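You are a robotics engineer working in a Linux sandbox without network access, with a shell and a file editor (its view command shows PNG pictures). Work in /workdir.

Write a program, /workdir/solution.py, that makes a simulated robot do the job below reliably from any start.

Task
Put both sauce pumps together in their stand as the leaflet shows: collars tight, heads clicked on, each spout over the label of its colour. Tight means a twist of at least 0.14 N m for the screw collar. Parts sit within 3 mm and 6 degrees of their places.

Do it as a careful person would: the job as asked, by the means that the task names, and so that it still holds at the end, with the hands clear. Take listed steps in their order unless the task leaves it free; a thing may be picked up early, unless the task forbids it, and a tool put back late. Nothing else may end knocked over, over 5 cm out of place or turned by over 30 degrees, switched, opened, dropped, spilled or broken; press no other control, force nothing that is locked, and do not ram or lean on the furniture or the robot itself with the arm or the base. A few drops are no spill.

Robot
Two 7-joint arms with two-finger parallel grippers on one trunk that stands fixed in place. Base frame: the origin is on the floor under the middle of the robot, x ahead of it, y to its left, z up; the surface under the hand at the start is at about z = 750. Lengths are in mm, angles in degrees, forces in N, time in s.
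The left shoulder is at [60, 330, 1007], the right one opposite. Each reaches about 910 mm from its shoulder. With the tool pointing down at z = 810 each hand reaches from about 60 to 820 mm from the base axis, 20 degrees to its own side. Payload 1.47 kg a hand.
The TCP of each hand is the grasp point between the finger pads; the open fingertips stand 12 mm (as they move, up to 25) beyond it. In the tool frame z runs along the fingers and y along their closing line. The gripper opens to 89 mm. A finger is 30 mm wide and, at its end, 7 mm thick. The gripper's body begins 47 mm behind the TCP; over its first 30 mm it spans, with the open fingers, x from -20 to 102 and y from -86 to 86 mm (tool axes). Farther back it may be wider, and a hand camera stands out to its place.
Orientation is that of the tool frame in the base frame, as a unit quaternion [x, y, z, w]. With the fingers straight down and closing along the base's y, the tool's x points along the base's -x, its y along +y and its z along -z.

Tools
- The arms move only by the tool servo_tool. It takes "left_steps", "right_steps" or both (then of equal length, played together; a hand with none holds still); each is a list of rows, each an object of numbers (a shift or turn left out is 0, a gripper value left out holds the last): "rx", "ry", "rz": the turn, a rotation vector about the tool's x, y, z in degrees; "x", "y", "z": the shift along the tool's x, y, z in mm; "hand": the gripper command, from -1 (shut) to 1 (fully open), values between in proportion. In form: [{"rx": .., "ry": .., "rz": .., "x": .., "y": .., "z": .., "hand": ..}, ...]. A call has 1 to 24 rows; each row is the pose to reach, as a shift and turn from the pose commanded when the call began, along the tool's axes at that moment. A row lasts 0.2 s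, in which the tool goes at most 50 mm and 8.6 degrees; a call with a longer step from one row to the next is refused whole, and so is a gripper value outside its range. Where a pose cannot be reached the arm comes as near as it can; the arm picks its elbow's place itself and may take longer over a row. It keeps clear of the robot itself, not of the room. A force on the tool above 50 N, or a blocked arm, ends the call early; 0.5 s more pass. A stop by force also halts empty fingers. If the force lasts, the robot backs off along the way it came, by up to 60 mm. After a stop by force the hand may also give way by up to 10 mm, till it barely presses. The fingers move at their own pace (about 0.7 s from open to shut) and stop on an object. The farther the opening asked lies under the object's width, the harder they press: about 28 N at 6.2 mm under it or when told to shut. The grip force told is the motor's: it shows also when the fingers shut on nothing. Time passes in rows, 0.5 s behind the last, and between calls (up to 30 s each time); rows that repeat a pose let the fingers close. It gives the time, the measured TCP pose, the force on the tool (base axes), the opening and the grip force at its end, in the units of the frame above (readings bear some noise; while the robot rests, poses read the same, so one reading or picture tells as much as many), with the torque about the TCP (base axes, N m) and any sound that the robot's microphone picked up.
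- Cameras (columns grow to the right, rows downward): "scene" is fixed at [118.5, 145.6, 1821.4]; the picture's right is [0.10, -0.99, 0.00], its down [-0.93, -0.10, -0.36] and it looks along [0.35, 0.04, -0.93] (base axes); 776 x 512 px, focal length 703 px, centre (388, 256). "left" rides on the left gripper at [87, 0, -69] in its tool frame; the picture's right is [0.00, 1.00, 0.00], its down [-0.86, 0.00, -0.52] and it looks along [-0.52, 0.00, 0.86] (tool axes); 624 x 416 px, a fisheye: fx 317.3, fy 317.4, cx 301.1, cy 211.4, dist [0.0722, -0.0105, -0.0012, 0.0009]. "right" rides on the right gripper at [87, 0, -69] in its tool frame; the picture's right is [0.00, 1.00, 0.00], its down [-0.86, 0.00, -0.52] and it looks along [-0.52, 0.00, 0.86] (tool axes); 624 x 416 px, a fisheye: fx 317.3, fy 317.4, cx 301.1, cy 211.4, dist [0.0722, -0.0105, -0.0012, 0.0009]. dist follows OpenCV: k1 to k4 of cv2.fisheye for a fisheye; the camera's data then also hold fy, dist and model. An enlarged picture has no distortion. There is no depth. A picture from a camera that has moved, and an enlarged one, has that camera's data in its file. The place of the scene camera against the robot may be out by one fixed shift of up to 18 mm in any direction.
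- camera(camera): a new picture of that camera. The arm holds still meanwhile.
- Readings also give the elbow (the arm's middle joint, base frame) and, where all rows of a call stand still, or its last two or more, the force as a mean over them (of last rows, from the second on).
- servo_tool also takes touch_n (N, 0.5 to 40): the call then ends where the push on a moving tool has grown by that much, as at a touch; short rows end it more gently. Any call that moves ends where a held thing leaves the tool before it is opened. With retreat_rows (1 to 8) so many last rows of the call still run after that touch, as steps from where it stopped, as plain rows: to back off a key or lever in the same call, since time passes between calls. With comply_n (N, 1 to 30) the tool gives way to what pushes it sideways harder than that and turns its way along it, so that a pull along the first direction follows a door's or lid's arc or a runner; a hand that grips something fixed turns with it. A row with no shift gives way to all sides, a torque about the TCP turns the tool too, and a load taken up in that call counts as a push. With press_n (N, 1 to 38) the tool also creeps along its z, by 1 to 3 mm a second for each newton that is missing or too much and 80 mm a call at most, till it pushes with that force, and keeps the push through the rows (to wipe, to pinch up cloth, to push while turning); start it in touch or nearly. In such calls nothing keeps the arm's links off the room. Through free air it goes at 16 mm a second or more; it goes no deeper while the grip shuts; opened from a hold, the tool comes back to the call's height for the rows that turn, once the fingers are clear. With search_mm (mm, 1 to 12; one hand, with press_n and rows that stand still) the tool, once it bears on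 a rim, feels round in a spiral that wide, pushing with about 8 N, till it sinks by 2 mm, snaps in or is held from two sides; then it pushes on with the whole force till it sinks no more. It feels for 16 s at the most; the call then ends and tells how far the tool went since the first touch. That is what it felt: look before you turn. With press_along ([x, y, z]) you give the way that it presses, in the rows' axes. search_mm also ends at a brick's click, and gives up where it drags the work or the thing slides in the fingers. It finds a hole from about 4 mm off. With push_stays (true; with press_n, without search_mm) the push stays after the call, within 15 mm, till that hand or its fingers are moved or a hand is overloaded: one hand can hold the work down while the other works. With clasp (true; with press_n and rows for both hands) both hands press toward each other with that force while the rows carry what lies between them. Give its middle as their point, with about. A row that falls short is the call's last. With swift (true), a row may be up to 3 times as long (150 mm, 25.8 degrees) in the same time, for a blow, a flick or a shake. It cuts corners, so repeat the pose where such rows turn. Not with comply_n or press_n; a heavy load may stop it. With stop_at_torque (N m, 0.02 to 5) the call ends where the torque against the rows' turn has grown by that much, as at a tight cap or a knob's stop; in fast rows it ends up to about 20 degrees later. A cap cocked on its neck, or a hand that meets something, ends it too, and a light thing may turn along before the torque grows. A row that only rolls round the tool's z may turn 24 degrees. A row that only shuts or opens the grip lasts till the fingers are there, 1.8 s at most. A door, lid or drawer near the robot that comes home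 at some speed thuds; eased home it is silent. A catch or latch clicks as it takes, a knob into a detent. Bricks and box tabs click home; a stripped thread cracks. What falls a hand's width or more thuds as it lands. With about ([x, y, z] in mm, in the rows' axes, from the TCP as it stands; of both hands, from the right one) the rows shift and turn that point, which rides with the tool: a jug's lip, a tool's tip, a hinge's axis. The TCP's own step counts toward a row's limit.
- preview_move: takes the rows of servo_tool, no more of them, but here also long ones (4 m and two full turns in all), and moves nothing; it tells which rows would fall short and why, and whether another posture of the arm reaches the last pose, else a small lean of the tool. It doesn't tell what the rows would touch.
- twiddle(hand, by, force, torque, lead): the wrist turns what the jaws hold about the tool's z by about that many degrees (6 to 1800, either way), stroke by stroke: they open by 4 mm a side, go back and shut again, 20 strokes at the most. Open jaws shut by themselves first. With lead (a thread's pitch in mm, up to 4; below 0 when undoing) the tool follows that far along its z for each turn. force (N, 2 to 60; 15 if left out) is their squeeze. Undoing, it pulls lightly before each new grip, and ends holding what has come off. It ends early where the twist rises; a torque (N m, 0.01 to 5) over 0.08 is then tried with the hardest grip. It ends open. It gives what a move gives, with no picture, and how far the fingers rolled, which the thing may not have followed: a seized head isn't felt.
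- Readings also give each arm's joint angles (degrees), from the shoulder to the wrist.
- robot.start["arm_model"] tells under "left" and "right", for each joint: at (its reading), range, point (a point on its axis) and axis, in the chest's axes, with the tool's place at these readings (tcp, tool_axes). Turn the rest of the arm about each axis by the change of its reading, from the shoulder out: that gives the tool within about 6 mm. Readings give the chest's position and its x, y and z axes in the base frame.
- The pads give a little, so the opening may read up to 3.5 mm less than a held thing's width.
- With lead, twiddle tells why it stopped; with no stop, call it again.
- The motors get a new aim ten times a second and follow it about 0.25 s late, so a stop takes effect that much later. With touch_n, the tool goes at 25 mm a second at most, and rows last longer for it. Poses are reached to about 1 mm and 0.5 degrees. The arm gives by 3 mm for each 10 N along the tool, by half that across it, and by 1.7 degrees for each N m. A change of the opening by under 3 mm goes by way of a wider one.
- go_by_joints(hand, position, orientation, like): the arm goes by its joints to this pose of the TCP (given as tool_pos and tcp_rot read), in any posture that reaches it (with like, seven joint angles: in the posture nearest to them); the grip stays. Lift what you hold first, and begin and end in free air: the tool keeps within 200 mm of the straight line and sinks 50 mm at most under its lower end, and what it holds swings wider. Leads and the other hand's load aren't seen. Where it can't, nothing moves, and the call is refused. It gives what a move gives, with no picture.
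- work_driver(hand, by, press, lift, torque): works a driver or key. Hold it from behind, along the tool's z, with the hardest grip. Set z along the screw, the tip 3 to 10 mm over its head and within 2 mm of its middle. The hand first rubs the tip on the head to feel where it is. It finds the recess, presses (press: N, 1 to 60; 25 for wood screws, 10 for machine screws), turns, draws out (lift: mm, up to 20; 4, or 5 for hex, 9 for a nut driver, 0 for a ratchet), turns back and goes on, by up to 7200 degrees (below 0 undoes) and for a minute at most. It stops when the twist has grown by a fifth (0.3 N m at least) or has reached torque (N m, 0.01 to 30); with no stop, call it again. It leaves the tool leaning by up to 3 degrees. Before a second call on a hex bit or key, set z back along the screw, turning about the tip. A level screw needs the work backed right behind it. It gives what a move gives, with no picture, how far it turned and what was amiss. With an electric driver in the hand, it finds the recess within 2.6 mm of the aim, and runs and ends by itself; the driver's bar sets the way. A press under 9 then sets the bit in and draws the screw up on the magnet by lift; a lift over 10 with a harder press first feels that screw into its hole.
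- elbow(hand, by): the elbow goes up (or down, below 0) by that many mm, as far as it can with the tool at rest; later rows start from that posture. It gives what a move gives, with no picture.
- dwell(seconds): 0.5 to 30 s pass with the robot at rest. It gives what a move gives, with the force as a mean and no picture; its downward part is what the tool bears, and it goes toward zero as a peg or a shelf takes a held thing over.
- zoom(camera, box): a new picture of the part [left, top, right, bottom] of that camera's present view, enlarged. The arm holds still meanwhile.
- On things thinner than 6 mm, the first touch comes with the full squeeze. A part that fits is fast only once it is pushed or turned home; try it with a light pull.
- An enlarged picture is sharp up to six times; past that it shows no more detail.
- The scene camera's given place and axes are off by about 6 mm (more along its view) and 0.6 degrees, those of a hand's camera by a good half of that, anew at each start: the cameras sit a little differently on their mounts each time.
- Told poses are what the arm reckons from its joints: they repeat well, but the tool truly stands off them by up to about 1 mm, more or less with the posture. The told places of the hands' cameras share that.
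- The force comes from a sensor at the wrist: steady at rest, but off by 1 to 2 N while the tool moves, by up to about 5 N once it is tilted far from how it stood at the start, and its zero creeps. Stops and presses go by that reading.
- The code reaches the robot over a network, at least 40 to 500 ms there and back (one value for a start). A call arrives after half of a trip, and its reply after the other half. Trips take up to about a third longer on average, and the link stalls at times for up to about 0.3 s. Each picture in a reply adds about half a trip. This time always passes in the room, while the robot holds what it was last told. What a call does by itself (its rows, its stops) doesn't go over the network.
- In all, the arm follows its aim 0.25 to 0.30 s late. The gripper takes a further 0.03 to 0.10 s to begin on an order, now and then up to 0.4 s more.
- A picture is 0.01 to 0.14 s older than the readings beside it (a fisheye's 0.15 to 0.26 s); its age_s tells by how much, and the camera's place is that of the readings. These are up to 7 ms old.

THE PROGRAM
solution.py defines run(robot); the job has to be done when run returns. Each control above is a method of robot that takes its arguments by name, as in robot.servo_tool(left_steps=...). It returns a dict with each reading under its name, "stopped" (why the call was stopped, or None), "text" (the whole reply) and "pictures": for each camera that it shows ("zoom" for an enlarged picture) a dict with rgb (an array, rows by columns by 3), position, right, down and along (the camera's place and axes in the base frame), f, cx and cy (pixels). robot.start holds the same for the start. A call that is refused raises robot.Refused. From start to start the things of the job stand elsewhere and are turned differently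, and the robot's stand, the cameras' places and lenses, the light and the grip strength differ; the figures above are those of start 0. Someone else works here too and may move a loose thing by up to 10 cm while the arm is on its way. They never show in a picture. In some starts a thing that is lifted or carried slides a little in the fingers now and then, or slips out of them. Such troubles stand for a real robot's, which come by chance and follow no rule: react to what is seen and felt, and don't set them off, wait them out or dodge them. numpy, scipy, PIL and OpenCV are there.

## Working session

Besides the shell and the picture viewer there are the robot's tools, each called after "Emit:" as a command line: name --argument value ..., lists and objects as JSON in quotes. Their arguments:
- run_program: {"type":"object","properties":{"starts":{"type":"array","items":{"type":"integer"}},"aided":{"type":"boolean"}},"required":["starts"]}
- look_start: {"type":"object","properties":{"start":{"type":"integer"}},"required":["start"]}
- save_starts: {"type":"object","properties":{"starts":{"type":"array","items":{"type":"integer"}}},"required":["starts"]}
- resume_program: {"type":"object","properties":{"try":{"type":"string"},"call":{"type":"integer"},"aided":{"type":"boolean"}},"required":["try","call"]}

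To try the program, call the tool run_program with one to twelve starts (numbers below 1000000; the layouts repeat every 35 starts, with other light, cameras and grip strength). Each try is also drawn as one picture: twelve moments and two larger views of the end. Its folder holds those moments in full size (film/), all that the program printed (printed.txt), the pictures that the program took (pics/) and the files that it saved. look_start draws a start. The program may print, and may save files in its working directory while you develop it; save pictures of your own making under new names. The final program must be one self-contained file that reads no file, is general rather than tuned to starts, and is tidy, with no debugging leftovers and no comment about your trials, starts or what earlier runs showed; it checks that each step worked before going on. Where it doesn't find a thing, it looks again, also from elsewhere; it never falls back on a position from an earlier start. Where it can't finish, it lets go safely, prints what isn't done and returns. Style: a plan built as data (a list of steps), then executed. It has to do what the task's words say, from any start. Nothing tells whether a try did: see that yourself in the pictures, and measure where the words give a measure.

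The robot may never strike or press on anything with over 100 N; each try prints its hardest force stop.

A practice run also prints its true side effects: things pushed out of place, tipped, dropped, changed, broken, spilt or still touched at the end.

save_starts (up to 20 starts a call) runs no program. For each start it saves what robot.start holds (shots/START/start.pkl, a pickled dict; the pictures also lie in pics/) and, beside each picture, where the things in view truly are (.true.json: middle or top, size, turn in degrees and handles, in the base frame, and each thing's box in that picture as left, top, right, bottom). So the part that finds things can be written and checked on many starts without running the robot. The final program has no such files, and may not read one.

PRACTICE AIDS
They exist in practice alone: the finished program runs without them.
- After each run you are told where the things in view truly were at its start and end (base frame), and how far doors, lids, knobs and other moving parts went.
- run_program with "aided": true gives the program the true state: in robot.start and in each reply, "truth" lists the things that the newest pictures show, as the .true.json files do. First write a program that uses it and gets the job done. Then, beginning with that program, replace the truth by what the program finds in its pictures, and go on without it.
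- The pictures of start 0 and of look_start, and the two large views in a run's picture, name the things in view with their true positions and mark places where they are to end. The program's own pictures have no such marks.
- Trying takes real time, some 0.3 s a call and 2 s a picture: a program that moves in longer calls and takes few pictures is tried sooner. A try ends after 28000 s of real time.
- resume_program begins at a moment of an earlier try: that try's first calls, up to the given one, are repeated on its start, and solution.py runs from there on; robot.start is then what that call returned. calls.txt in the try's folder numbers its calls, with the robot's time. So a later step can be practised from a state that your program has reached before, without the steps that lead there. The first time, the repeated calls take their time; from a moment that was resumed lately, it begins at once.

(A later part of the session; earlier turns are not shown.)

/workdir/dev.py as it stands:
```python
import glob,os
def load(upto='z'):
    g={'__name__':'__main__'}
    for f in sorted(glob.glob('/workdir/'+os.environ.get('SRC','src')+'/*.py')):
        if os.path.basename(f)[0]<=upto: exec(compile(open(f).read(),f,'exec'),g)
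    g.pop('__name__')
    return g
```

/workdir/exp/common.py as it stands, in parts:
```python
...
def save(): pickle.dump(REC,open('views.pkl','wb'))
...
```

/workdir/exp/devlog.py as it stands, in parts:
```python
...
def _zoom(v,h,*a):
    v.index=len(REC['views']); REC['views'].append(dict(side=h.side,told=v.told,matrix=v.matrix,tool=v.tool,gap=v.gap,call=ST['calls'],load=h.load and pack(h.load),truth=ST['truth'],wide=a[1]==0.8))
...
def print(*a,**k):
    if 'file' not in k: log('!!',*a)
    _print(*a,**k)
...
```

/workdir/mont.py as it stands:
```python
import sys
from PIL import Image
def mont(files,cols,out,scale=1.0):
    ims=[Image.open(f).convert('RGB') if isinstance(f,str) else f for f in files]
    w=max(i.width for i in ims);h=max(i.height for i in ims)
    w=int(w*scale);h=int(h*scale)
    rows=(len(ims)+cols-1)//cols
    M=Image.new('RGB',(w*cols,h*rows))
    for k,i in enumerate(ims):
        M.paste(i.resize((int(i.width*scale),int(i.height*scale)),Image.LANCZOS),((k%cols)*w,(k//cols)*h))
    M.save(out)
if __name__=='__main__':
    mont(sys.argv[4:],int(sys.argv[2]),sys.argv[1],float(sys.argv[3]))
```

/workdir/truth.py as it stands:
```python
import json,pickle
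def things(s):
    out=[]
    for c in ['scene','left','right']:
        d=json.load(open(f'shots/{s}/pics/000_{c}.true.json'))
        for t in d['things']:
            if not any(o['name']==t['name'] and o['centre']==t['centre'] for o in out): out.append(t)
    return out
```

```bash
cd /workdir && sed -n 2135,2476p solution.py
```

```text
class Fitter(Worker):
    """The robot's skills with the pumps' parts."""

    def __init__(self, robot):
        super().__init__(robot)
        self.failed = []  # grasps that did not work

    def close_in(self, hand, part, tool, width, track):
        """Come in round a part with open fingers, looking on the way; gives the tool's pose round it."""
        views = []
        self.travel(hand, hand.above(tool @ shift(z=-HOVER), TABLE + 125))
        hand.grip(width + OPENING + 8)
        for back in (HOVER, 40):
            if views and hand.glide(hand.above(tool @ shift(z=-back), TABLE), 10, touch_n=TOUCH)["stopped"]:
                raise Trouble(f"something is in the way of the {part.kind.name}", part.middle)
            views.append(hand.look_at(part.corners, 12))
            tool = track(part, views) @ tool
        soles = carry(tool, fingertips([width])[0])
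        tool = moved(tool, np.clip(1.2 - (soles[:, 2] - self.scene.ground(soles)).min(), 0, 2) * Z)
        hand.grip(width + OPENING)
        stops = self.snug_way(hand, part, tool) if width + 4 > OPEN_GAP else [tool @ shift(z=-30), tool]
        hand.follow([step for a, b in zip([hand.pose] + stops, stops) for step in straight(a, b, 4, 2)], touch_n=TOUCH)
        if hand.miss(stops[-1]) > 4:
            raise Trouble(f"the fingers did not get round the {part.kind.name}", part.middle)
        return tool

    def snug_way(self, hand, part, tool):
        """The way round a part that all but fills the opening: one finger nudges it, then the other comes down."""
        side = min((1, -1), key=lambda side: hand.stretch(tool @ spin(X, 8 * side)) + self.chance.uniform(0, 60))
        tip = shift(0, side * OPEN_GAP / 2, finger_tip(OPEN_GAP))
        slant, level = tip @ spin(X, 8 * side) @ inverse(tip), np.eye(4)
        edge = (part.corners[:, 2].max() - 4.5 - lowest_tip(tool, OPEN_GAP)) / tool[2, 2]
        steps = [(3.5, edge - 15, slant), (3.5, edge, slant)] + [(-2.5, edge, slant)] * 2
        steps += [(-2.5, edge, level)] * 2 + [(-2.5, 0, level)]
        return [tool @ shift(0, side * y, z) @ turn for y, z, turn in steps]

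    def pinch(self, hand, part, width):
        hand.grip(0)
        if not least_gap(width) < hand.gap < width + 3.5:
            raise Trouble(f"the fingers did not close well on the {part.kind.name}", part.middle)

    def draw_back(self, hand, width):
        """Open the fingers and take them away."""
        hand.grip(width + OPENING)
        hand.glide(hand.above(hand.pose @ shift(z=-70), TABLE), 15)

    def pick(self, move):
        hand, part = move.hand, move.part
        grasp = inverse(squared(part)) @ move.tool
        tool = self.close_in(hand, part, move.tool, move.width, self.track)
        self.pinch(hand, part, move.width)
        gripped = hand.pose
        hand.glide(moved(gripped, 6 * Z), 3)
        if np.linalg.norm(hand.force - hand.tare) > part.kind.weight + 1.7:
            hand.glide(gripped, 3)
            raise Trouble(f"something else comes along with the {part.kind.name}", part.middle)
        self.scene.loose.remove(part)
        centred = shift(y=-(inverse(gripped) @ tool)[1, 3]) @ inverse(gripped) @ part.frame
        hand.load = Load(part.kind, centred, grasp=grasp, width=move.width, origin=squared(part))
        hand.glide(moved(hand.pose, 20 * Z), 8)

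    def let_go(self, hand):
        """Give up the load; gives the part, where it was let go."""
        part, width, hand.load = Part(hand.load.kind, hand.held), hand.load.width, None
        self.scene.loose.append(part)
        self.draw_back(hand, width)
        return part

    def set_down(self, hand, frame):
        """Set the load down on the table; one that has swung far in the fingers goes down as it hangs."""
        def tool_at(height):
            tool, planned = tool_for(hand, frame), frame @ hand.load.grasp
            if angle(tool[:3, 2], planned[:3, 2]) > 30 or hand.stretch(tool) > REACH + 3:
                tool = hand.above(planned, Part(hand.load.kind, frame).corners[:, 2].min())
            return moved(tool, height * Z)

        self.travel(hand, tool_at(25))
        view = hand.look_at(carry(hand.held, hand.load.shape.corners), 10)
        with contextlib.suppress(Trouble):
            self.track_load(hand, view)
        hand.glide(tool_at(8), 5, touch_n=TOUCH)
        hand.glide(tool_at(-6), 1.5, touch_n=3)
        return self.let_go(hand)

    def line_up(self, hand, name, colour, tool_at):
        """Bring the load over its seat and see how both truly stand: first from beside it, then from just above it."""
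        scene, views, guides, entry = self.scene, [], self.scene.guides(name, colour), -SEATS[name].stem
        floor = scene.skyline(guides[0].middle[None], 170) + 20
        over = tool_at(entry - 45)
        self.travel(hand, hand.above(moved(over, -55 * unit(over[:3, 0] * (1, 1, 0))), floor))
        for near in (False, True):
            if near:
                hand.glide(hand.above(tool_at(entry - 45), floor))
                if hand.glide(tool_at(entry - 9), 10, touch_n=TOUCH)["stopped"]:
                    raise Trouble(f"something is in the way of the {name}", scene.stand.middle)
            rim = carry(scene.mouth(name, colour), hand.load.shape.corners * (1, 1, 0))
            view = hand.look_at(np.vstack([carry(hand.held, hand.load.shape.corners), rim]), 14)
            views.append(view.behind(hand.load))
            self.track_load(hand, view)
            found = [self.track_guide(guide, views) for guide in guides]
        if not any(found):
            raise Trouble(f"the {guides[0].kind.name} is not where it was thought to be", scene.stand.middle)

    def track_guide(self, part, views):
        """As `track_fitted`, but only tells whether the part was seen."""
        try:
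            self.track_fitted(part, views)
        except Trouble:
            return False
        return True

    def insert(self, hand, name, colour, target):
        """Take the load to its seat and let it go there."""
        scene, seat = self.scene, SEATS[name]
        variant = inverse(scene.seat(name, colour)) @ target
        entry = -seat.stem

        def tool_at(depth, trial=(0, 0, 0)):
            mouth = scene.mouth(name, colour)
            aside = trial[0] * np.cross(hand.pose[:3, 1], -Z) + trial[1] * hand.pose[:3, 1]
            if seat.stem:
                aside += (scene.mouth("head", colour) - mouth)[:3, 3] * np.clip((-depth - 4) / 10, 0, 1)
            return tool_for(hand, moved(mouth @ shift(z=-depth) @ spin(Z, trial[2]) @ variant, aside * (1, 1, 0)))

        def depth_now():
            return -(inverse(scene.mouth(name, colour)) @ hand.held @ inverse(variant))[2, 3]

        for _ in range(2):
            self.line_up(hand, name, colour, tool_at)
            room = lowest_tip(tool_at(0), hand.load.width) - scene.mouth(name, colour)[2, 3] - seat.tips
            if room < seat.depth - seat.drop - 5:
                raise Trouble(f"the {name} sits too deep in the fingers")
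            last = room if seat.drop and room < seat.depth + 3 else seat.depth + 3
            enough, start = min(last, seat.depth) - 3, min(entry, last) - 4
            for trial in FEELING:
                hand.glide(tool_at(start, trial), 5)
                depths = [start]
                while depths[-1] < last:
                    slow = depths[-1] < entry + 8 or depths[-1] > last - 12 or seat.stem
                    depths.append(min(last, depths[-1] + (2 if slow else 5)))
                hand.follow([tool_at(depth, trial) for depth in depths], touch_n=TOUCH)
                if (name == "head" and depth_now() > 2.5 and self.click(hand)) or depth_now() >= enough:
                    return self.let_go(hand)
                start = max(depth_now() - 3, entry - 4) if name != "head" else -4
            if depth_now() >= 20:
                return self.let_go(hand)
        raise Trouble(f"the {name} did not go in")

    def click(self, hand):
        """Press the head in the fingers down on its stem; tells whether it was heard to click."""
        down = -self.scene.stand.frame[:3, 2]
        for force in (14, 22, 30):
            text = hand.glide(moved(hand.pose, 34 * down), 1.5, touch_n=force)["text"]
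            if "snap" in text or "click" in text:
                return True
        return False

    def bore_is_blue(self, colour):
        """Look straight down a barrel: its wall mirrors the ball, unless the spring is in between."""
        scene = self.scene
        eye = carry(scene.mouth("ball", colour), 165 * Z)
        for hand in self.hands_for(eye):
            ways = (60, 20), (-60, 20), (100, 15), (-100, 15), (30, 25), (0, 25), (0, 35)
            if self.take_post(hand, [camera_pose(eye, hand.bearing(eye)[0] + turn, pitch) for turn, pitch in ways]):
                view = hand.look_at(carry(scene.mouth("ball", colour), 20 * circle(8)))
                self.track_fitted(scene.pumps[colour]["barrel"], [view])
                rings = carry(scene.mouth("ball", colour), np.array([7.8 * circle(48), 12.3 * circle(48)]))
                wall, rim = np.log(np.median(view.colours(rings), axis=1) + 5)
                return (wall - rim) @ (-1, 0, 1) > 0.45
        raise Trouble("the barrel cannot be looked into")

    def is_seated(self, name, colour):
        """Whether a part is in this seat; one that is not accounted for may have gone down the barrel."""
        scene, kind = self.scene, kind_for(name, colour)
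        if name in scene.pumps[colour]:
            return True
        if name in SUNK and kind in scene.missing() and self.bore_is_blue(colour) == (name == "ball"):
            scene.loose.append(Part(kind, scene.seat(name, colour)))
        for part in (part for part in scene.loose if part.kind is kind):
            if (np.abs(scene.misfit(part, name, colour)) <= SEATS[name].tolerance).all():
                scene.install(part, name, colour)
                return True
        return False

    def fit_part(self, name, colour):
        """Find a part and put it in its seat, taking it anew on the way where that is needed."""
        scene, kind = self.scene, kind_for(name, colour)
        for _ in range(MOST_GRASPS):
            if self.is_seated(name, colour):
                return
            options = [next_move(scene, self.sighted, part, name, colour, self.failed)
                       for part in scene.loose if part.kind is kind]
            options = [option for option in options if option[0]]
            if not options:
                scene.loose = [part for part in scene.loose if part.kind is not kind]
                raise Lost(f"no {kind.name} is in sight that can be taken")
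            move, final = min(options, key=lambda option: option[0].cost)
            self.failed.append(move.tool)
            self.pick(move)
            part = self.insert(move.hand, name, colour, move.target) if final else self.set_down(move.hand, move.target)
            self.failed.pop()
            if final and name in SUNK:
                scene.loose.remove(part)
            elif final and name == "head":
                scene.install(part, name, colour)
            else:
                if final and name == "plunger":
                    part.frame = scene.seat(name, colour)
                elif not final:
                    part.frame = kind.settled(part.frame)
                self.track(part, [move.hand.look_at(part.corners, 12)])
        raise Trouble(f"the {name} would not stay in its seat")

    def reach_round(self, part, height, width, yaws):
        """Put the handier hand's fingers round a fitted part, as upright as they reach it; gives that hand."""
        centre = aligned(part.frame, self.scene.stand.frame[:3, 2]) @ shift(z=height + 6)
        options = []
        for hand, lean in itertools.product(self.sighted, range(5)):
            tip = pose(None, centre[:3, 3])
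            tilted = tip @ spin(heading(hand.bearing(centre[:3, 3])[0] - 90), lean) @ inverse(tip) @ centre
            tools = np.array([tilted @ tool_pose((0, 0, finger_tip(width) - 6), yaw) for yaw in yaws])
            joints, reached = hand.chain.solve(tools @ shift(z=-10))
            options += [(100 * lean + hand.stretch(tool) / 10 + abs(q[6]) / 2, hand, tool)
                        for q, tool in zip(joints[reached], tools[reached])]
        if not options:
            raise Trouble(f"the {part.kind.name} is out of reach")
        _, hand, tool = min(options, key=lambda option: option[0])
        hand.glide(aligned(self.close_in(hand, part, tool, width, self.track_fitted), tool[:3, 2]))
        return hand

    def tighten(self, colour):
        """Screw a collar down till it is tight; one that binds on the way is undone, to be put on anew."""
        self.fit_part("collar", colour)
        scene, collar = self.scene, self.scene.pumps[colour]["collar"]
        hand, rolled = self.reach_round(collar, 4, 37.2, ALL_ROUND), 0.0
        for _ in range(3):
            reply = hand.checked(self.robot.twiddle(hand=hand.side, by=720, force=20, torque=TWIST, lead=2), True)
            rolled += reply["fingers rolled"]
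            if reply["stopped"]:
                break
        sunk = min(rolled / 180, THREAD + scene.misfit(collar, "collar", colour)[2])
        collar.frame = collar.frame @ shift(z=-sunk)
        self.draw_back(hand, 37.2)
        views = [hand.look_at(collar.corners, 16)]
        for part in (scene.pumps[colour]["barrel"], collar):
            self.track_guide(part, views)
        stiff = "torque" in (reply["stopped"] or "")
        if stiff and scene.misfit(collar, "collar", colour)[2] < 3 - THREAD:
            return
        if stiff:
            hand = self.reach_round(collar, 4, 37.2, ALL_ROUND)
            hand.checked(self.robot.twiddle(hand=hand.side, by=-min(rolled + 180, 1260), force=40, lead=-2), True)
            self.draw_back(hand, 37.2)
            collar.frame = scene.seat("collar", colour)
        raise Trouble("the collar did not go down tight")

    def aim_spout(self, colour):
        """See how a head sits, and turn it till it is level with its spout over the label."""
        scene, head = self.scene, self.scene.pumps[colour]["head"]
        for allowed in (2.5, 3.5, 4.5, 5.5):
            views = self.close_ups(np.vstack([scene.stand.corners, head.corners]))
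            for part in (scene.stand, head):
                self.track_fitted(part, views)
            error = scene.misfit(head, "head", colour)[3:]
            if np.linalg.norm(error * (0.7, 0.7, 1)) < allowed:
                return
            hand = self.reach_round(head, 11, 32.9, (0, 180))
            self.pinch(hand, head, 32.9)
            cap = head.frame @ shift(z=21)
            move = pose(scene.seat("head", colour)[:3, :3], cap[:3, 3]) @ inverse(cap)
            hand.glide(move @ hand.pose, touch_n=10)
            head.frame = move @ head.frame
            self.draw_back(hand, 32.9)
        raise Trouble("the spout would not stay over its label")


# ---------------------------------------------------------------- the plan

@dataclass(frozen=True)
class Step:
    words: str
    skill: object
    arguments: tuple = ()


def make_plan():
    """The leaflet's steps in their order, each done for both pumps."""
    plan = [Step("find the stand and the parts", Fitter.survey)]
    for name, colour in itertools.product(SEATS, POCKETS):
        plan.append(Step(f"fit the {name} of the {colour} pump", Fitter.fit_part, (name, colour)))
        if name == "collar":
            plan.append(Step(f"tighten the collar of the {colour} pump", Fitter.tighten, (colour,)))
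    for colour in POCKETS:
        plan.append(Step(f"see that the {colour} spout is over its label", Fitter.aim_spout, (colour,)))
    return plan


ATTEMPTS, SEARCHES = 12, 3
SETBACKS = (Trouble, ValueError, LookupError, spatial.QhullError, cv2.error)  # pictures that show too little give these


def free_hands(fitter):
    """Put back what is held, and draw the open fingers away."""
    for hand in (hand for hand in fitter.hands if not hand.parked):
        if hand.load:
            fitter.set_down(hand, hand.load.origin)
        elif hand.pose[2, 3] < TABLE + 230:
            fitter.draw_back(hand, hand.gap)


def carry_out(fitter, step):
    """Do a step, looking again after each trouble; tells whether it is done."""
    troubles, places = [], []
    while len(troubles) < ATTEMPTS and sum(isinstance(trouble, Lost) for trouble in troubles) <= SEARCHES:
        try:
            if troubles:
                free_hands(fitter)
            while places:
                fitter.look_round(places.pop())
            if troubles and isinstance(troubles[-1], Lost):
                fitter.survey()
            step.skill(fitter, *step.arguments)
            return True
        except (*SETBACKS, fitter.robot.Refused) as trouble:
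            print(f"While trying to {step.words}: {trouble}.")
            troubles.append(trouble)
            if getattr(trouble, "place", None) is not None:
                places.append(trouble.place)
    return False


def run(robot):
    fitter, plan = Fitter(robot), make_plan()
    while plan and carry_out(fitter, plan[0]):
        plan.pop(0)
    with contextlib.suppress(*SETBACKS, robot.Refused):
        free_hands(fitter)
        for hand in sorted(fitter.hands, key=lambda hand: hand.parked):
            fitter.park(hand)
    print("Not done: " + "; ".join(step.words for step in plan) if plan else "Both pumps are put together.")
```

```bash
cd /workdir && tail -40 runs/035_start875004/calls.txt | cut -c1-220
```

```text
578 1175.1 s servo_tool
579 1176.1 s dwell
580 1176.2 s zoom
581 1180.0 s servo_tool
582 1181.1 s dwell
583 1181.1 s zoom
584 1182.6 s servo_tool
585 1185.4 s servo_tool
586 1186.6 s servo_tool
587 1187.7 s servo_tool
588 1188.9 s servo_tool
589 1190.1 s servo_tool
590 1194.7 s servo_tool
591 1195.5 s servo_tool
592 1196.6 s dwell
593 1196.7 s zoom
594 1199.6 s servo_tool
595 1202.5 s servo_tool
596 1203.6 s dwell
597 1203.6 s zoom
598 1205.9 s servo_tool
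599 1208.1 s servo_tool
600 1211.3 s servo_tool
601 1212.3 s servo_tool
602 1213.9 s servo_tool
603 1215.9 s go_by_joints
604 1217.1 s servo_tool
605 1218.2 s dwell
606 1218.3 s zoom
607 1221.8 s go_by_joints
608 1222.8 s dwell
609 1222.9 s zoom
610 1227.2 s go_by_joints
611 1228.2 s dwell
612 1228.3 s zoom
613 1231.8 s go_by_joints
614 1232.9 s dwell
615 1232.9 s zoom
616 1237.5 s go_by_joints
617 1238.4 s go_by_joints
```

```bash
cd /workdir && export OMP_NUM_THREADS=1 OPENBLAS_NUM_THREADS=1 PYTHONPATH=.:$PYTHONPATH && grep -n "class Plain" -A40 devlib.py | head -70; for r in 875002 875008 875024 875030; do echo == $r; cat runs/035_start$r/printed.txt; done
```

```text
67:class Plain:
68-    """views of a run without dev logging, by picture number"""
69-    def __init__(s,name):
70-        s.name=name; P=f'runs/{name}/pics/'
71-        s.lens={k:Lens(dict(json.load(open(P+f'000_{k}.json')),rgb=np.zeros((416,624,3)))) for k in('left','right')}
72-        s.nums=sorted(int(os.path.basename(f).split('_')[0]) for f in glob.glob(P+'*_zoom.png')); s.cache={}; s.P=P
73-    def mount(s,side):
74-        f=f"shots/{s.name.split('start')[1]}/start.pkl"
75-        if not os.path.exists(f): return MOUNT
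76-        if side not in s.cache:
77-            st=pickle.load(open(f,'rb')); d=st['pictures'][side]; cam=pose(Rotation.from_matrix(np.array([d['right'],d['down'],d['along']]).T).as_matrix(),d['position'])
78-            m=inverse(pose(Rotation.from_quat(st[side+'_tcp_rot']).as_matrix(),st[side+'_tool_pos']))@cam; s.cache[side]=m
79-        return s.cache[side]
80-    def data(s,n): return json.load(open(s.P+f'{n:03d}_zoom.json'))
81-    def view(s,n,side,gap=0):
82-        if n not in s.cache:
83-            d=s.data(n); d['rgb']=np.array(Image.open(s.P+f'{n:03d}_zoom.png').convert('RGB'))
84-            v=View(d,s.lens[side],None,gap); v.tool=v.told@inverse(s.mount(side)); v.file=s.P+f'{n:03d}_zoom.png'; v.n=n; s.cache[n]=v
85-        return s.cache[n]
== 875002
Both pumps are put together.
== 875008
While trying to fit the spring of the green pump: the spring slipped out of the fingers.
While trying to fit the spring of the green pump: something is in the way of the spring.
While trying to fit the spring of the green pump: the spring is not where it was thought to be.
While trying to fit the head of the green pump: the green head is not where it was thought to be.
Both pumps are put together.
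== 875024
Both pumps are put together.
== 875030
Both pumps are put together.
```

View /workdir/runs/035_start875004/film.png

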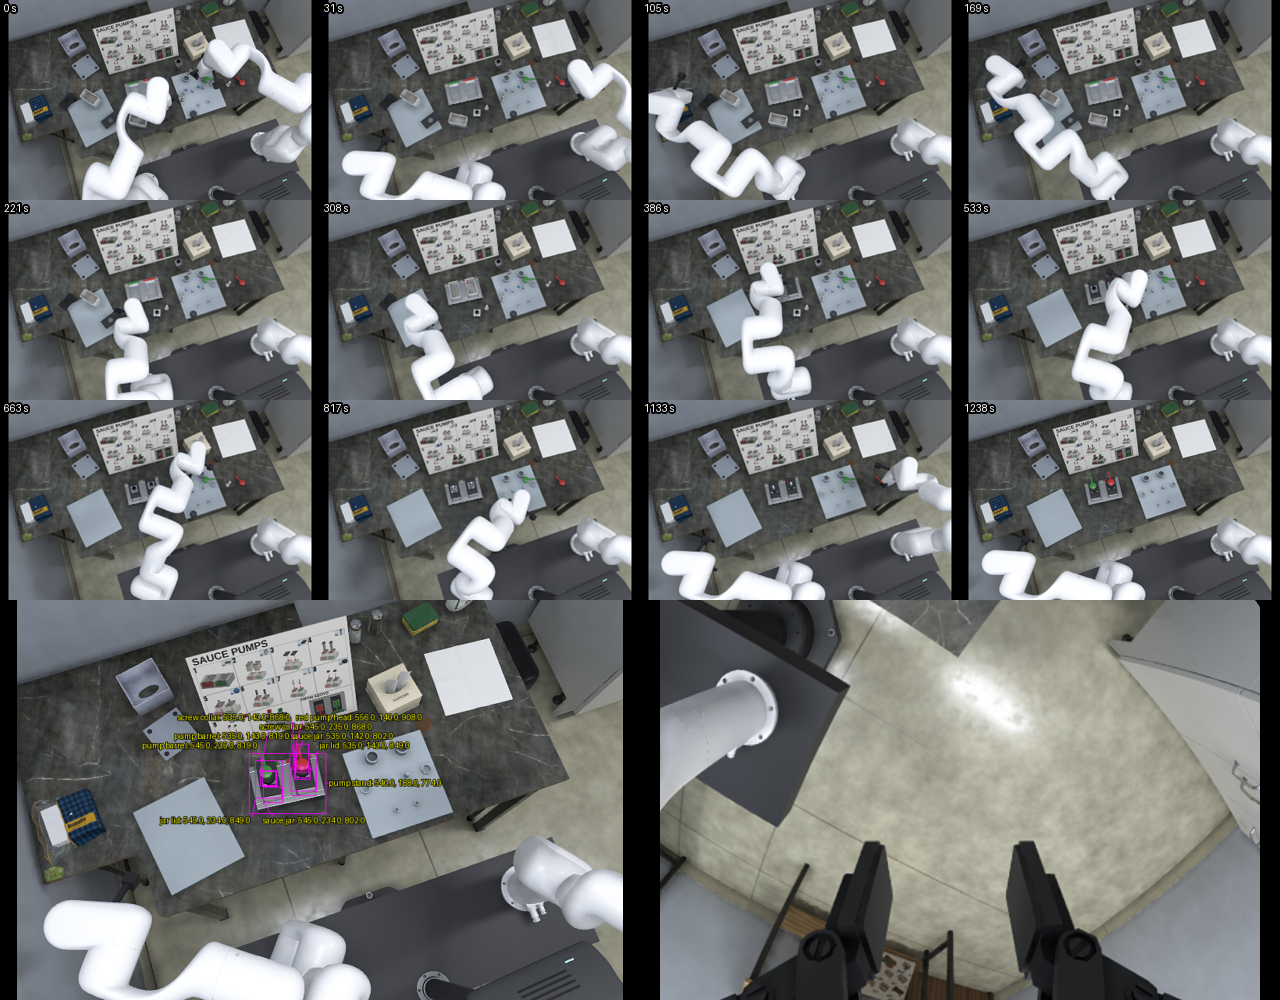

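```bash
cd /workdir && export OMP_NUM_THREADS=1 OPENBLAS_NUM_THREADS=1 PYTHONPATH=.:$PYTHONPATH && cat truth.py | head -30; python3 - <<'E'
import json,glob
for s in (2,8,24,30):
    f=glob.glob(f'shots/{s}/pics/*scene*.true.json') or glob.glob(f'shots/{s}/*scene*.true.json')
    d=json.load(open(f[0]))
    L=d if isinstance(d,list) else d.get('things',d)
    for t in L:
        if 'stand' in str(t.get('name','')): print(s,t)
E
grep -n "POCKETS =" solution.py; sed -n 1502,1526p solution.py
```

```text
import json,pickle
def things(s):
    out=[]
    for c in ['scene','left','right']:
        d=json.load(open(f'shots/{s}/pics/000_{c}.true.json'))
        for t in d['things']:
            if not any(o['name']==t['name'] and o['centre']==t['centre'] for o in out): out.append(t)
    return out
2 {'name': 'pump stand', 'centre': [656.0, 205.0, 774.0], 'size': [190.0, 124.0, 48.0], 'yaw': -97.0, 'tilt': 0, 'foot_top_z': [750.0, 798.0], 'box': [256, 178, 391, 293]}
8 {'name': 'pump stand', 'centre': [616.0, 150.0, 774.0], 'size': [190.0, 124.0, 48.0], 'yaw': -95.0, 'tilt': 0, 'foot_top_z': [750.0, 798.0], 'box': [250, 207, 352, 314]}
24 {'name': 'pump stand', 'centre': [644.0, 309.0, 774.0], 'size': [190.0, 124.0, 48.0], 'yaw': -87.0, 'tilt': 0, 'foot_top_z': [750.0, 798.0], 'box': [266, 209, 384, 324]}
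30 {'name': 'pump stand', 'centre': [643.0, 293.0, 774.0], 'size': [190.0, 124.0, 48.0], 'yaw': -175.0, 'tilt': 0, 'foot_top_z': [750.0, 798.0], 'box': [314, 190, 422, 253]}
1382:POCKETS = {"red": -46, "green": 46}
    def place_stand(self, frame):
        """Put the stand there, with all that is in it."""
        if angle(frame[:3, 2], Z) < 1.5:
            frame = upright(*frame[:2, 3], TABLE if frame[2, 3] < GROUND else MAT, yaw_of(frame))
        self.stand = self.stand or Part(KINDS["stand"], frame)
        move = frame @ inverse(self.stand.frame)
        for part in self.assembly:
            part.frame = move @ part.frame

    def guides(self, name, colour):
        """The parts that show where a part has to go."""
        names = {"collar": ("barrel", "plunger"), "head": ("collar", "plunger")}.get(name, [SEATS[name].guide])
        return [self.pumps[colour].get(guide, self.stand) for guide in names]

    def mouth(self, name, colour):
        """The frame on the rim that a part goes into, turned as the part is to be."""
        guide = self.pumps[colour].get(SEATS[name].guide, self.stand)
        mouth = guide.frame @ shift(POCKETS[colour] if guide is self.stand else 0, 0, SEATS[name].rim)
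        if name == "head":
            return pose((self.stand.frame @ spin(Z, -90))[:3, :3], mouth[:3, 3])
        return aligned(mouth, self.stand.frame[:3, 2])

    def seat(self, name, colour):
        return self.mouth(name, colour) @ shift(z=-SEATS[name].depth)
```

```bash
cd /workdir && export OMP_NUM_THREADS=1 OPENBLAS_NUM_THREADS=1 PYTHONPATH=.:$PYTHONPATH && cat > t_bore.py <<'E'
import sys,glob,os,json,numpy as np
from PIL import Image,ImageDraw
from truth import things
rows=[]
for s in map(int,sys.argv[1:]):
    st=[t for t in things(s%35) if t['name']=='pump stand'][0]; a=np.radians(st['yaw'])
    for side in (-46,46):
        P=np.array([st['centre'][0]+side*np.cos(a),st['centre'][1]+side*np.sin(a),872]); out=[]
        for f in sorted(glob.glob(f'runs/035_start{s}/pics/*_zoom.json'),key=lambda f:int(os.path.basename(f).split('_')[0])):
            d=json.load(open(f)); v=P-d['position']; z=v@d['along']
            if z<20 or np.linalg.norm(v)>260: continue
            x,y=d['cx']+d['f']*(v@d['right'])/z,d['cy']+d['f']*(v@d['down'])/z
            if 30<x<594 and 30<y<594: out.append((f,x,y,d['f']/z))
        rows.append((s,side,out))
N=18
W=Image.new('RGB',(N*110,110*2*len(rows)))
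for j,(s,side,out) in enumerate(rows):
    for i,(f,x,y,k) in enumerate(out[-2*N:]):
        h=34*k; im=Image.open(f[:-4]+'png').convert('RGB').crop((int(x-h),int(y-h),int(x+h),int(y+h))).resize((110,110),Image.BICUBIC)
        ImageDraw.Draw(im).text((2,2),f'{s%1000}{"r" if side<0 else "g"} '+os.path.basename(f)[:-10],fill=(255,255,0),font_size=12); W.paste(im,(110*(i%N),110*(2*j+i//N)))
W.save('v/bore.png'); print([len(r[2]) for r in rows])
E
python3 t_bore.py 875002 875008 875024 875030
```

```text
[32, 29, 37, 39, 33, 34, 31, 32]
```

View /workdir/v/bore.png

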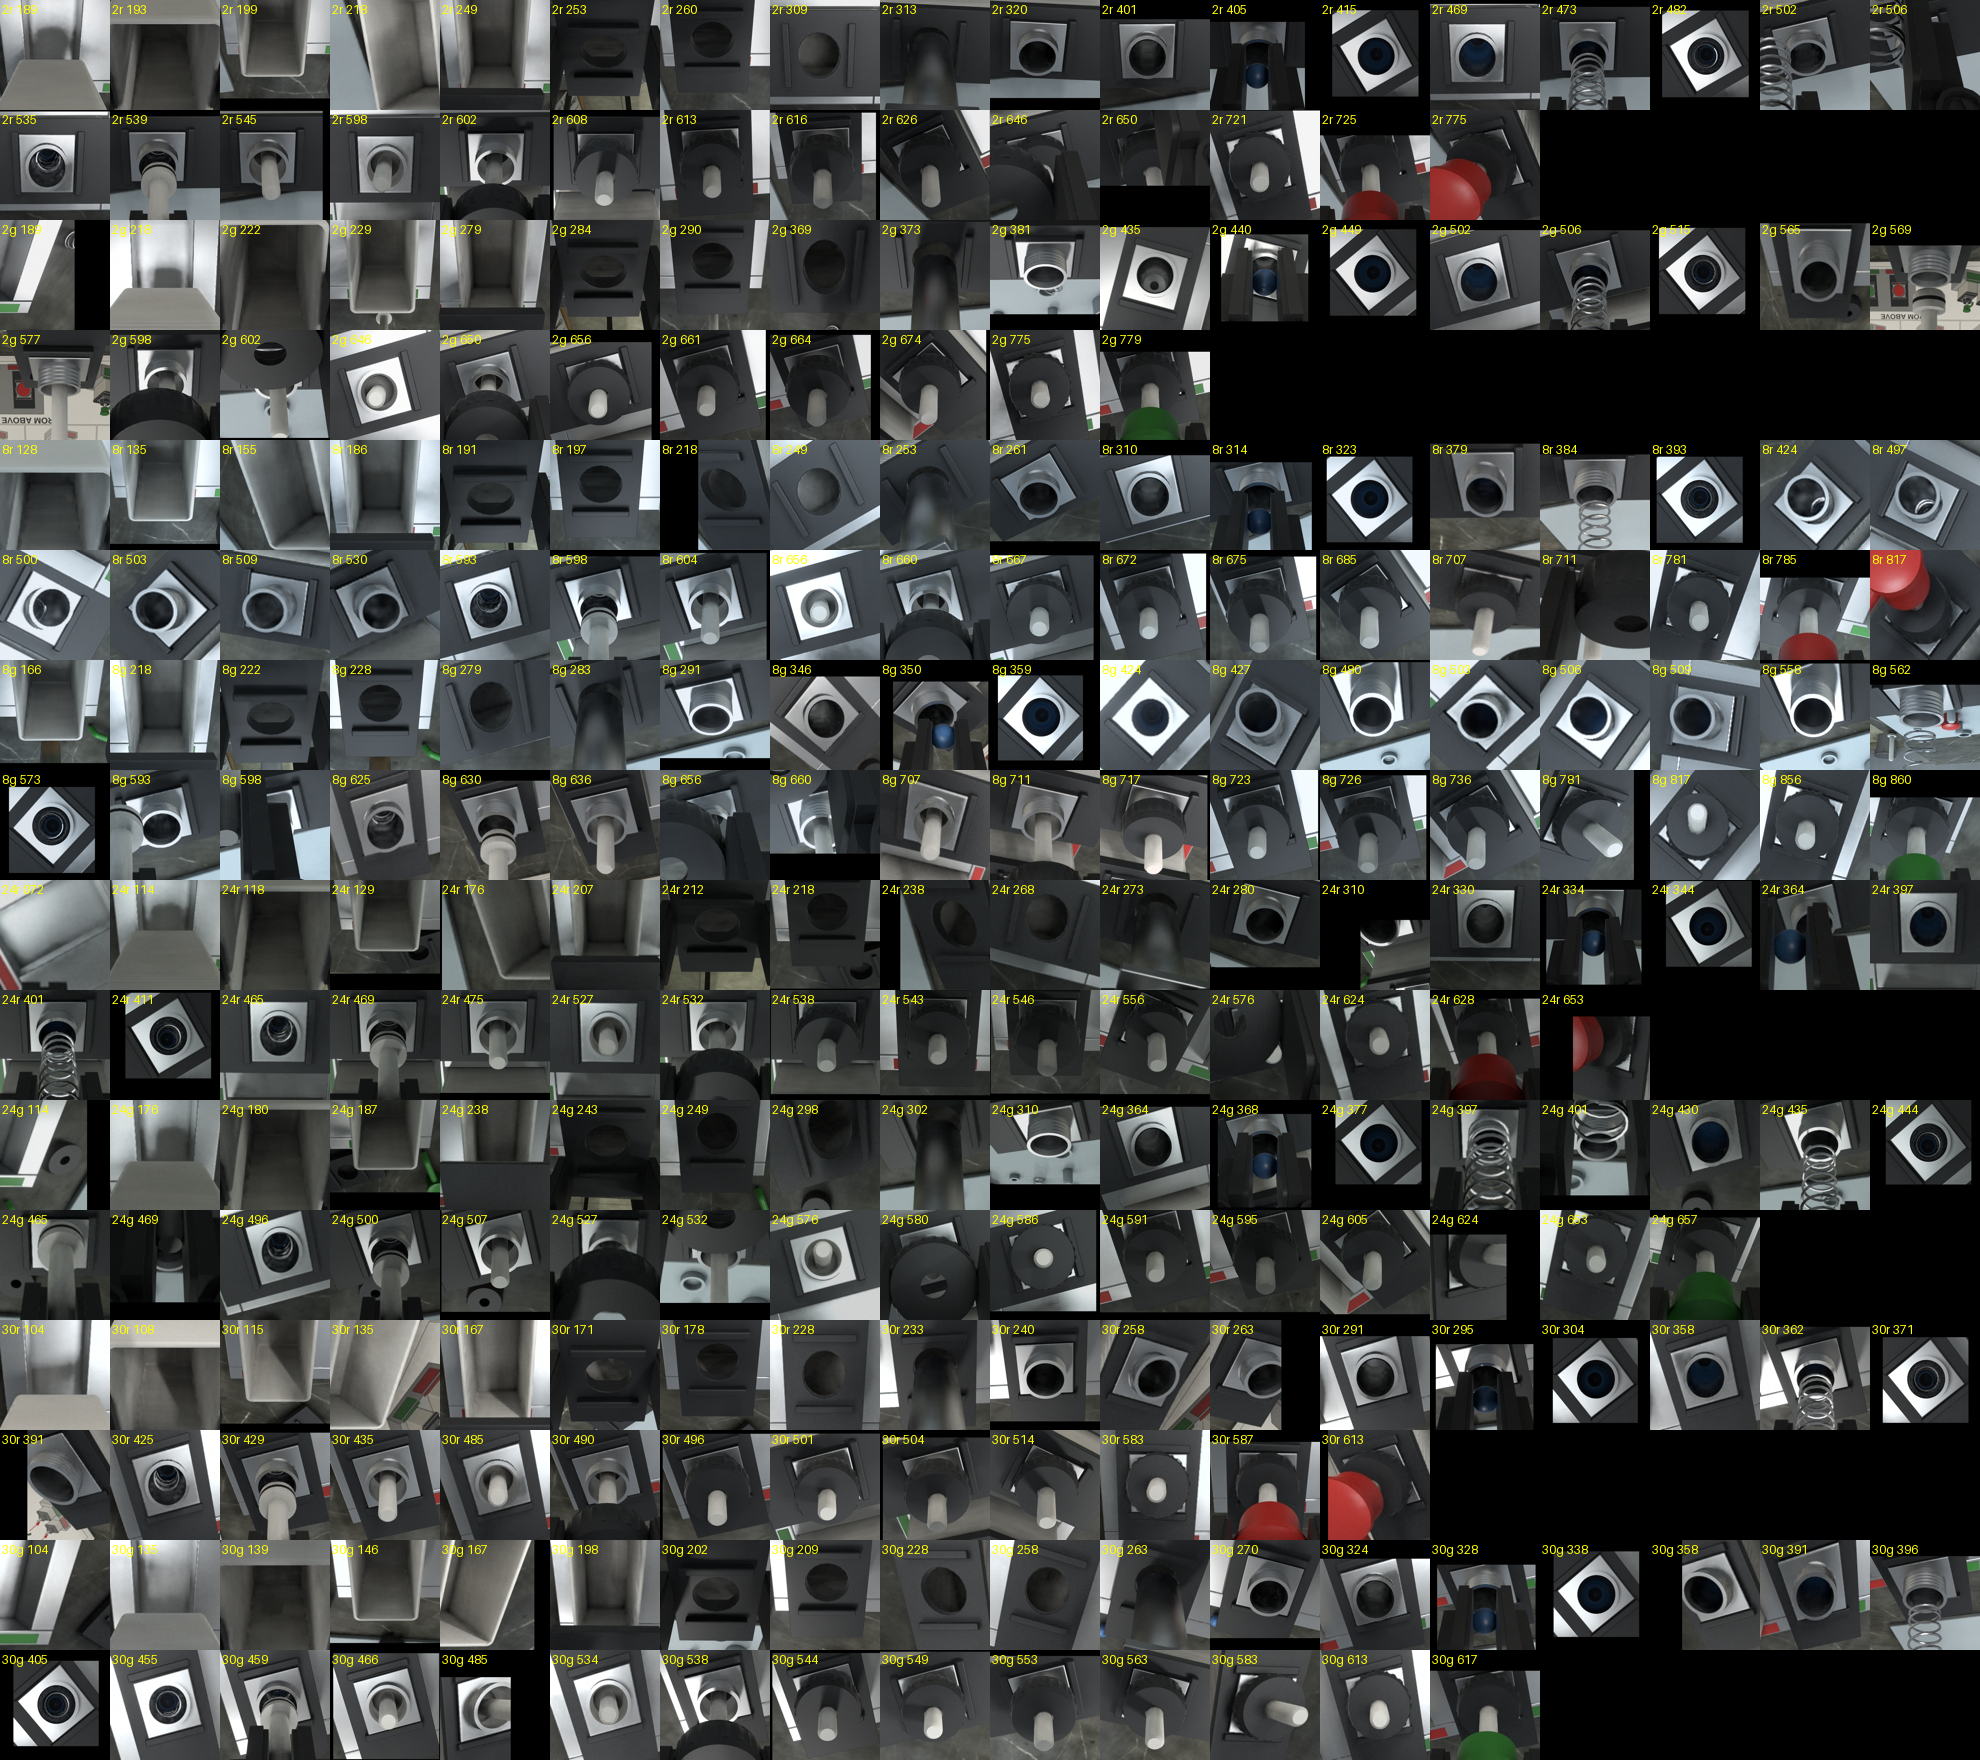

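```bash
cd /workdir && for r in runs/035_*; do cmp -s $r/solution.py solution.py || echo DIFFERS $r; done; grep -nE "open\(|pickle|truth|np\.load|imread|savefig|imwrite|\.save\(" solution.py; grep -n "^import\|^from" solution.py; grep -n "print(" solution.py; head -14 solution.py; for r in runs/035_*; do echo "== ${r#runs/}"; cat $r/printed.txt; done
```

```text
6:import contextlib
7:import copy
8:import functools
9:import itertools
10:import math
11:import operator
12:from dataclasses import dataclass, field
14:import cv2
15:import numpy as np
16:from scipy import ndimage, optimize, spatial
17:from scipy.sparse import csgraph
18:from scipy.spatial.transform import Rotation
2461:            print(f"While trying to {step.words}: {trouble}.")
2476:    print("Not done: " + "; ".join(step.words for step in plan) if plan else "Both pumps are put together.")
"""Puts the two sauce pumps together in their stand, in the leaflet's order.

The hands' cameras find the parts by fitting models of their edges.  Each part is looked at before it is gripped,
in the fingers, and over its seat; after any trouble the robot looks again and takes the step anew.
"""
import contextlib
import copy
import functools
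import itertools
import math
import operator
from dataclasses import dataclass, field

import cv2
== 035_start875001
While trying to fit the lid of the green pump: the lid slipped out of the fingers.
Both pumps are put together.
== 035_start875002
Both pumps are put together.
== 035_start875004
Both pumps are put together.
== 035_start875007
Both pumps are put together.
== 035_start875008
While trying to fit the spring of the green pump: the spring slipped out of the fingers.
While trying to fit the spring of the green pump: something is in the way of the spring.
While trying to fit the spring of the green pump: the spring is not where it was thought to be.
While trying to fit the head of the green pump: the green head is not where it was thought to be.
Both pumps are put together.
== 035_start875011
While trying to fit the collar of the red pump: the collar is not where it was thought to be.
While trying to fit the collar of the green pump: the collar slipped out of the fingers.
Both pumps are put together.
== 035_start875012
While trying to fit the jar of the green pump: the jar is not where it was thought to be.
While trying to fit the barrel of the green pump: the barrel slipped out of the fingers.
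While trying to fit the barrel of the green pump: the barrel slipped out of the fingers.
While trying to fit the barrel of the green pump: no barrel is in sight that can be taken.
Both pumps are put together.
== 035_start875015
Both pumps are put together.
== 035_start875024
Both pumps are put together.
== 035_start875027
While trying to fit the spring of the green pump: the spring slipped out of the fingers.
While trying to fit the plunger of the red pump: the plunger is not where it was thought to be.
Both pumps are put together.
== 035_start875029
Both pumps are put together.
== 035_start875030
Both pumps are put together.
```

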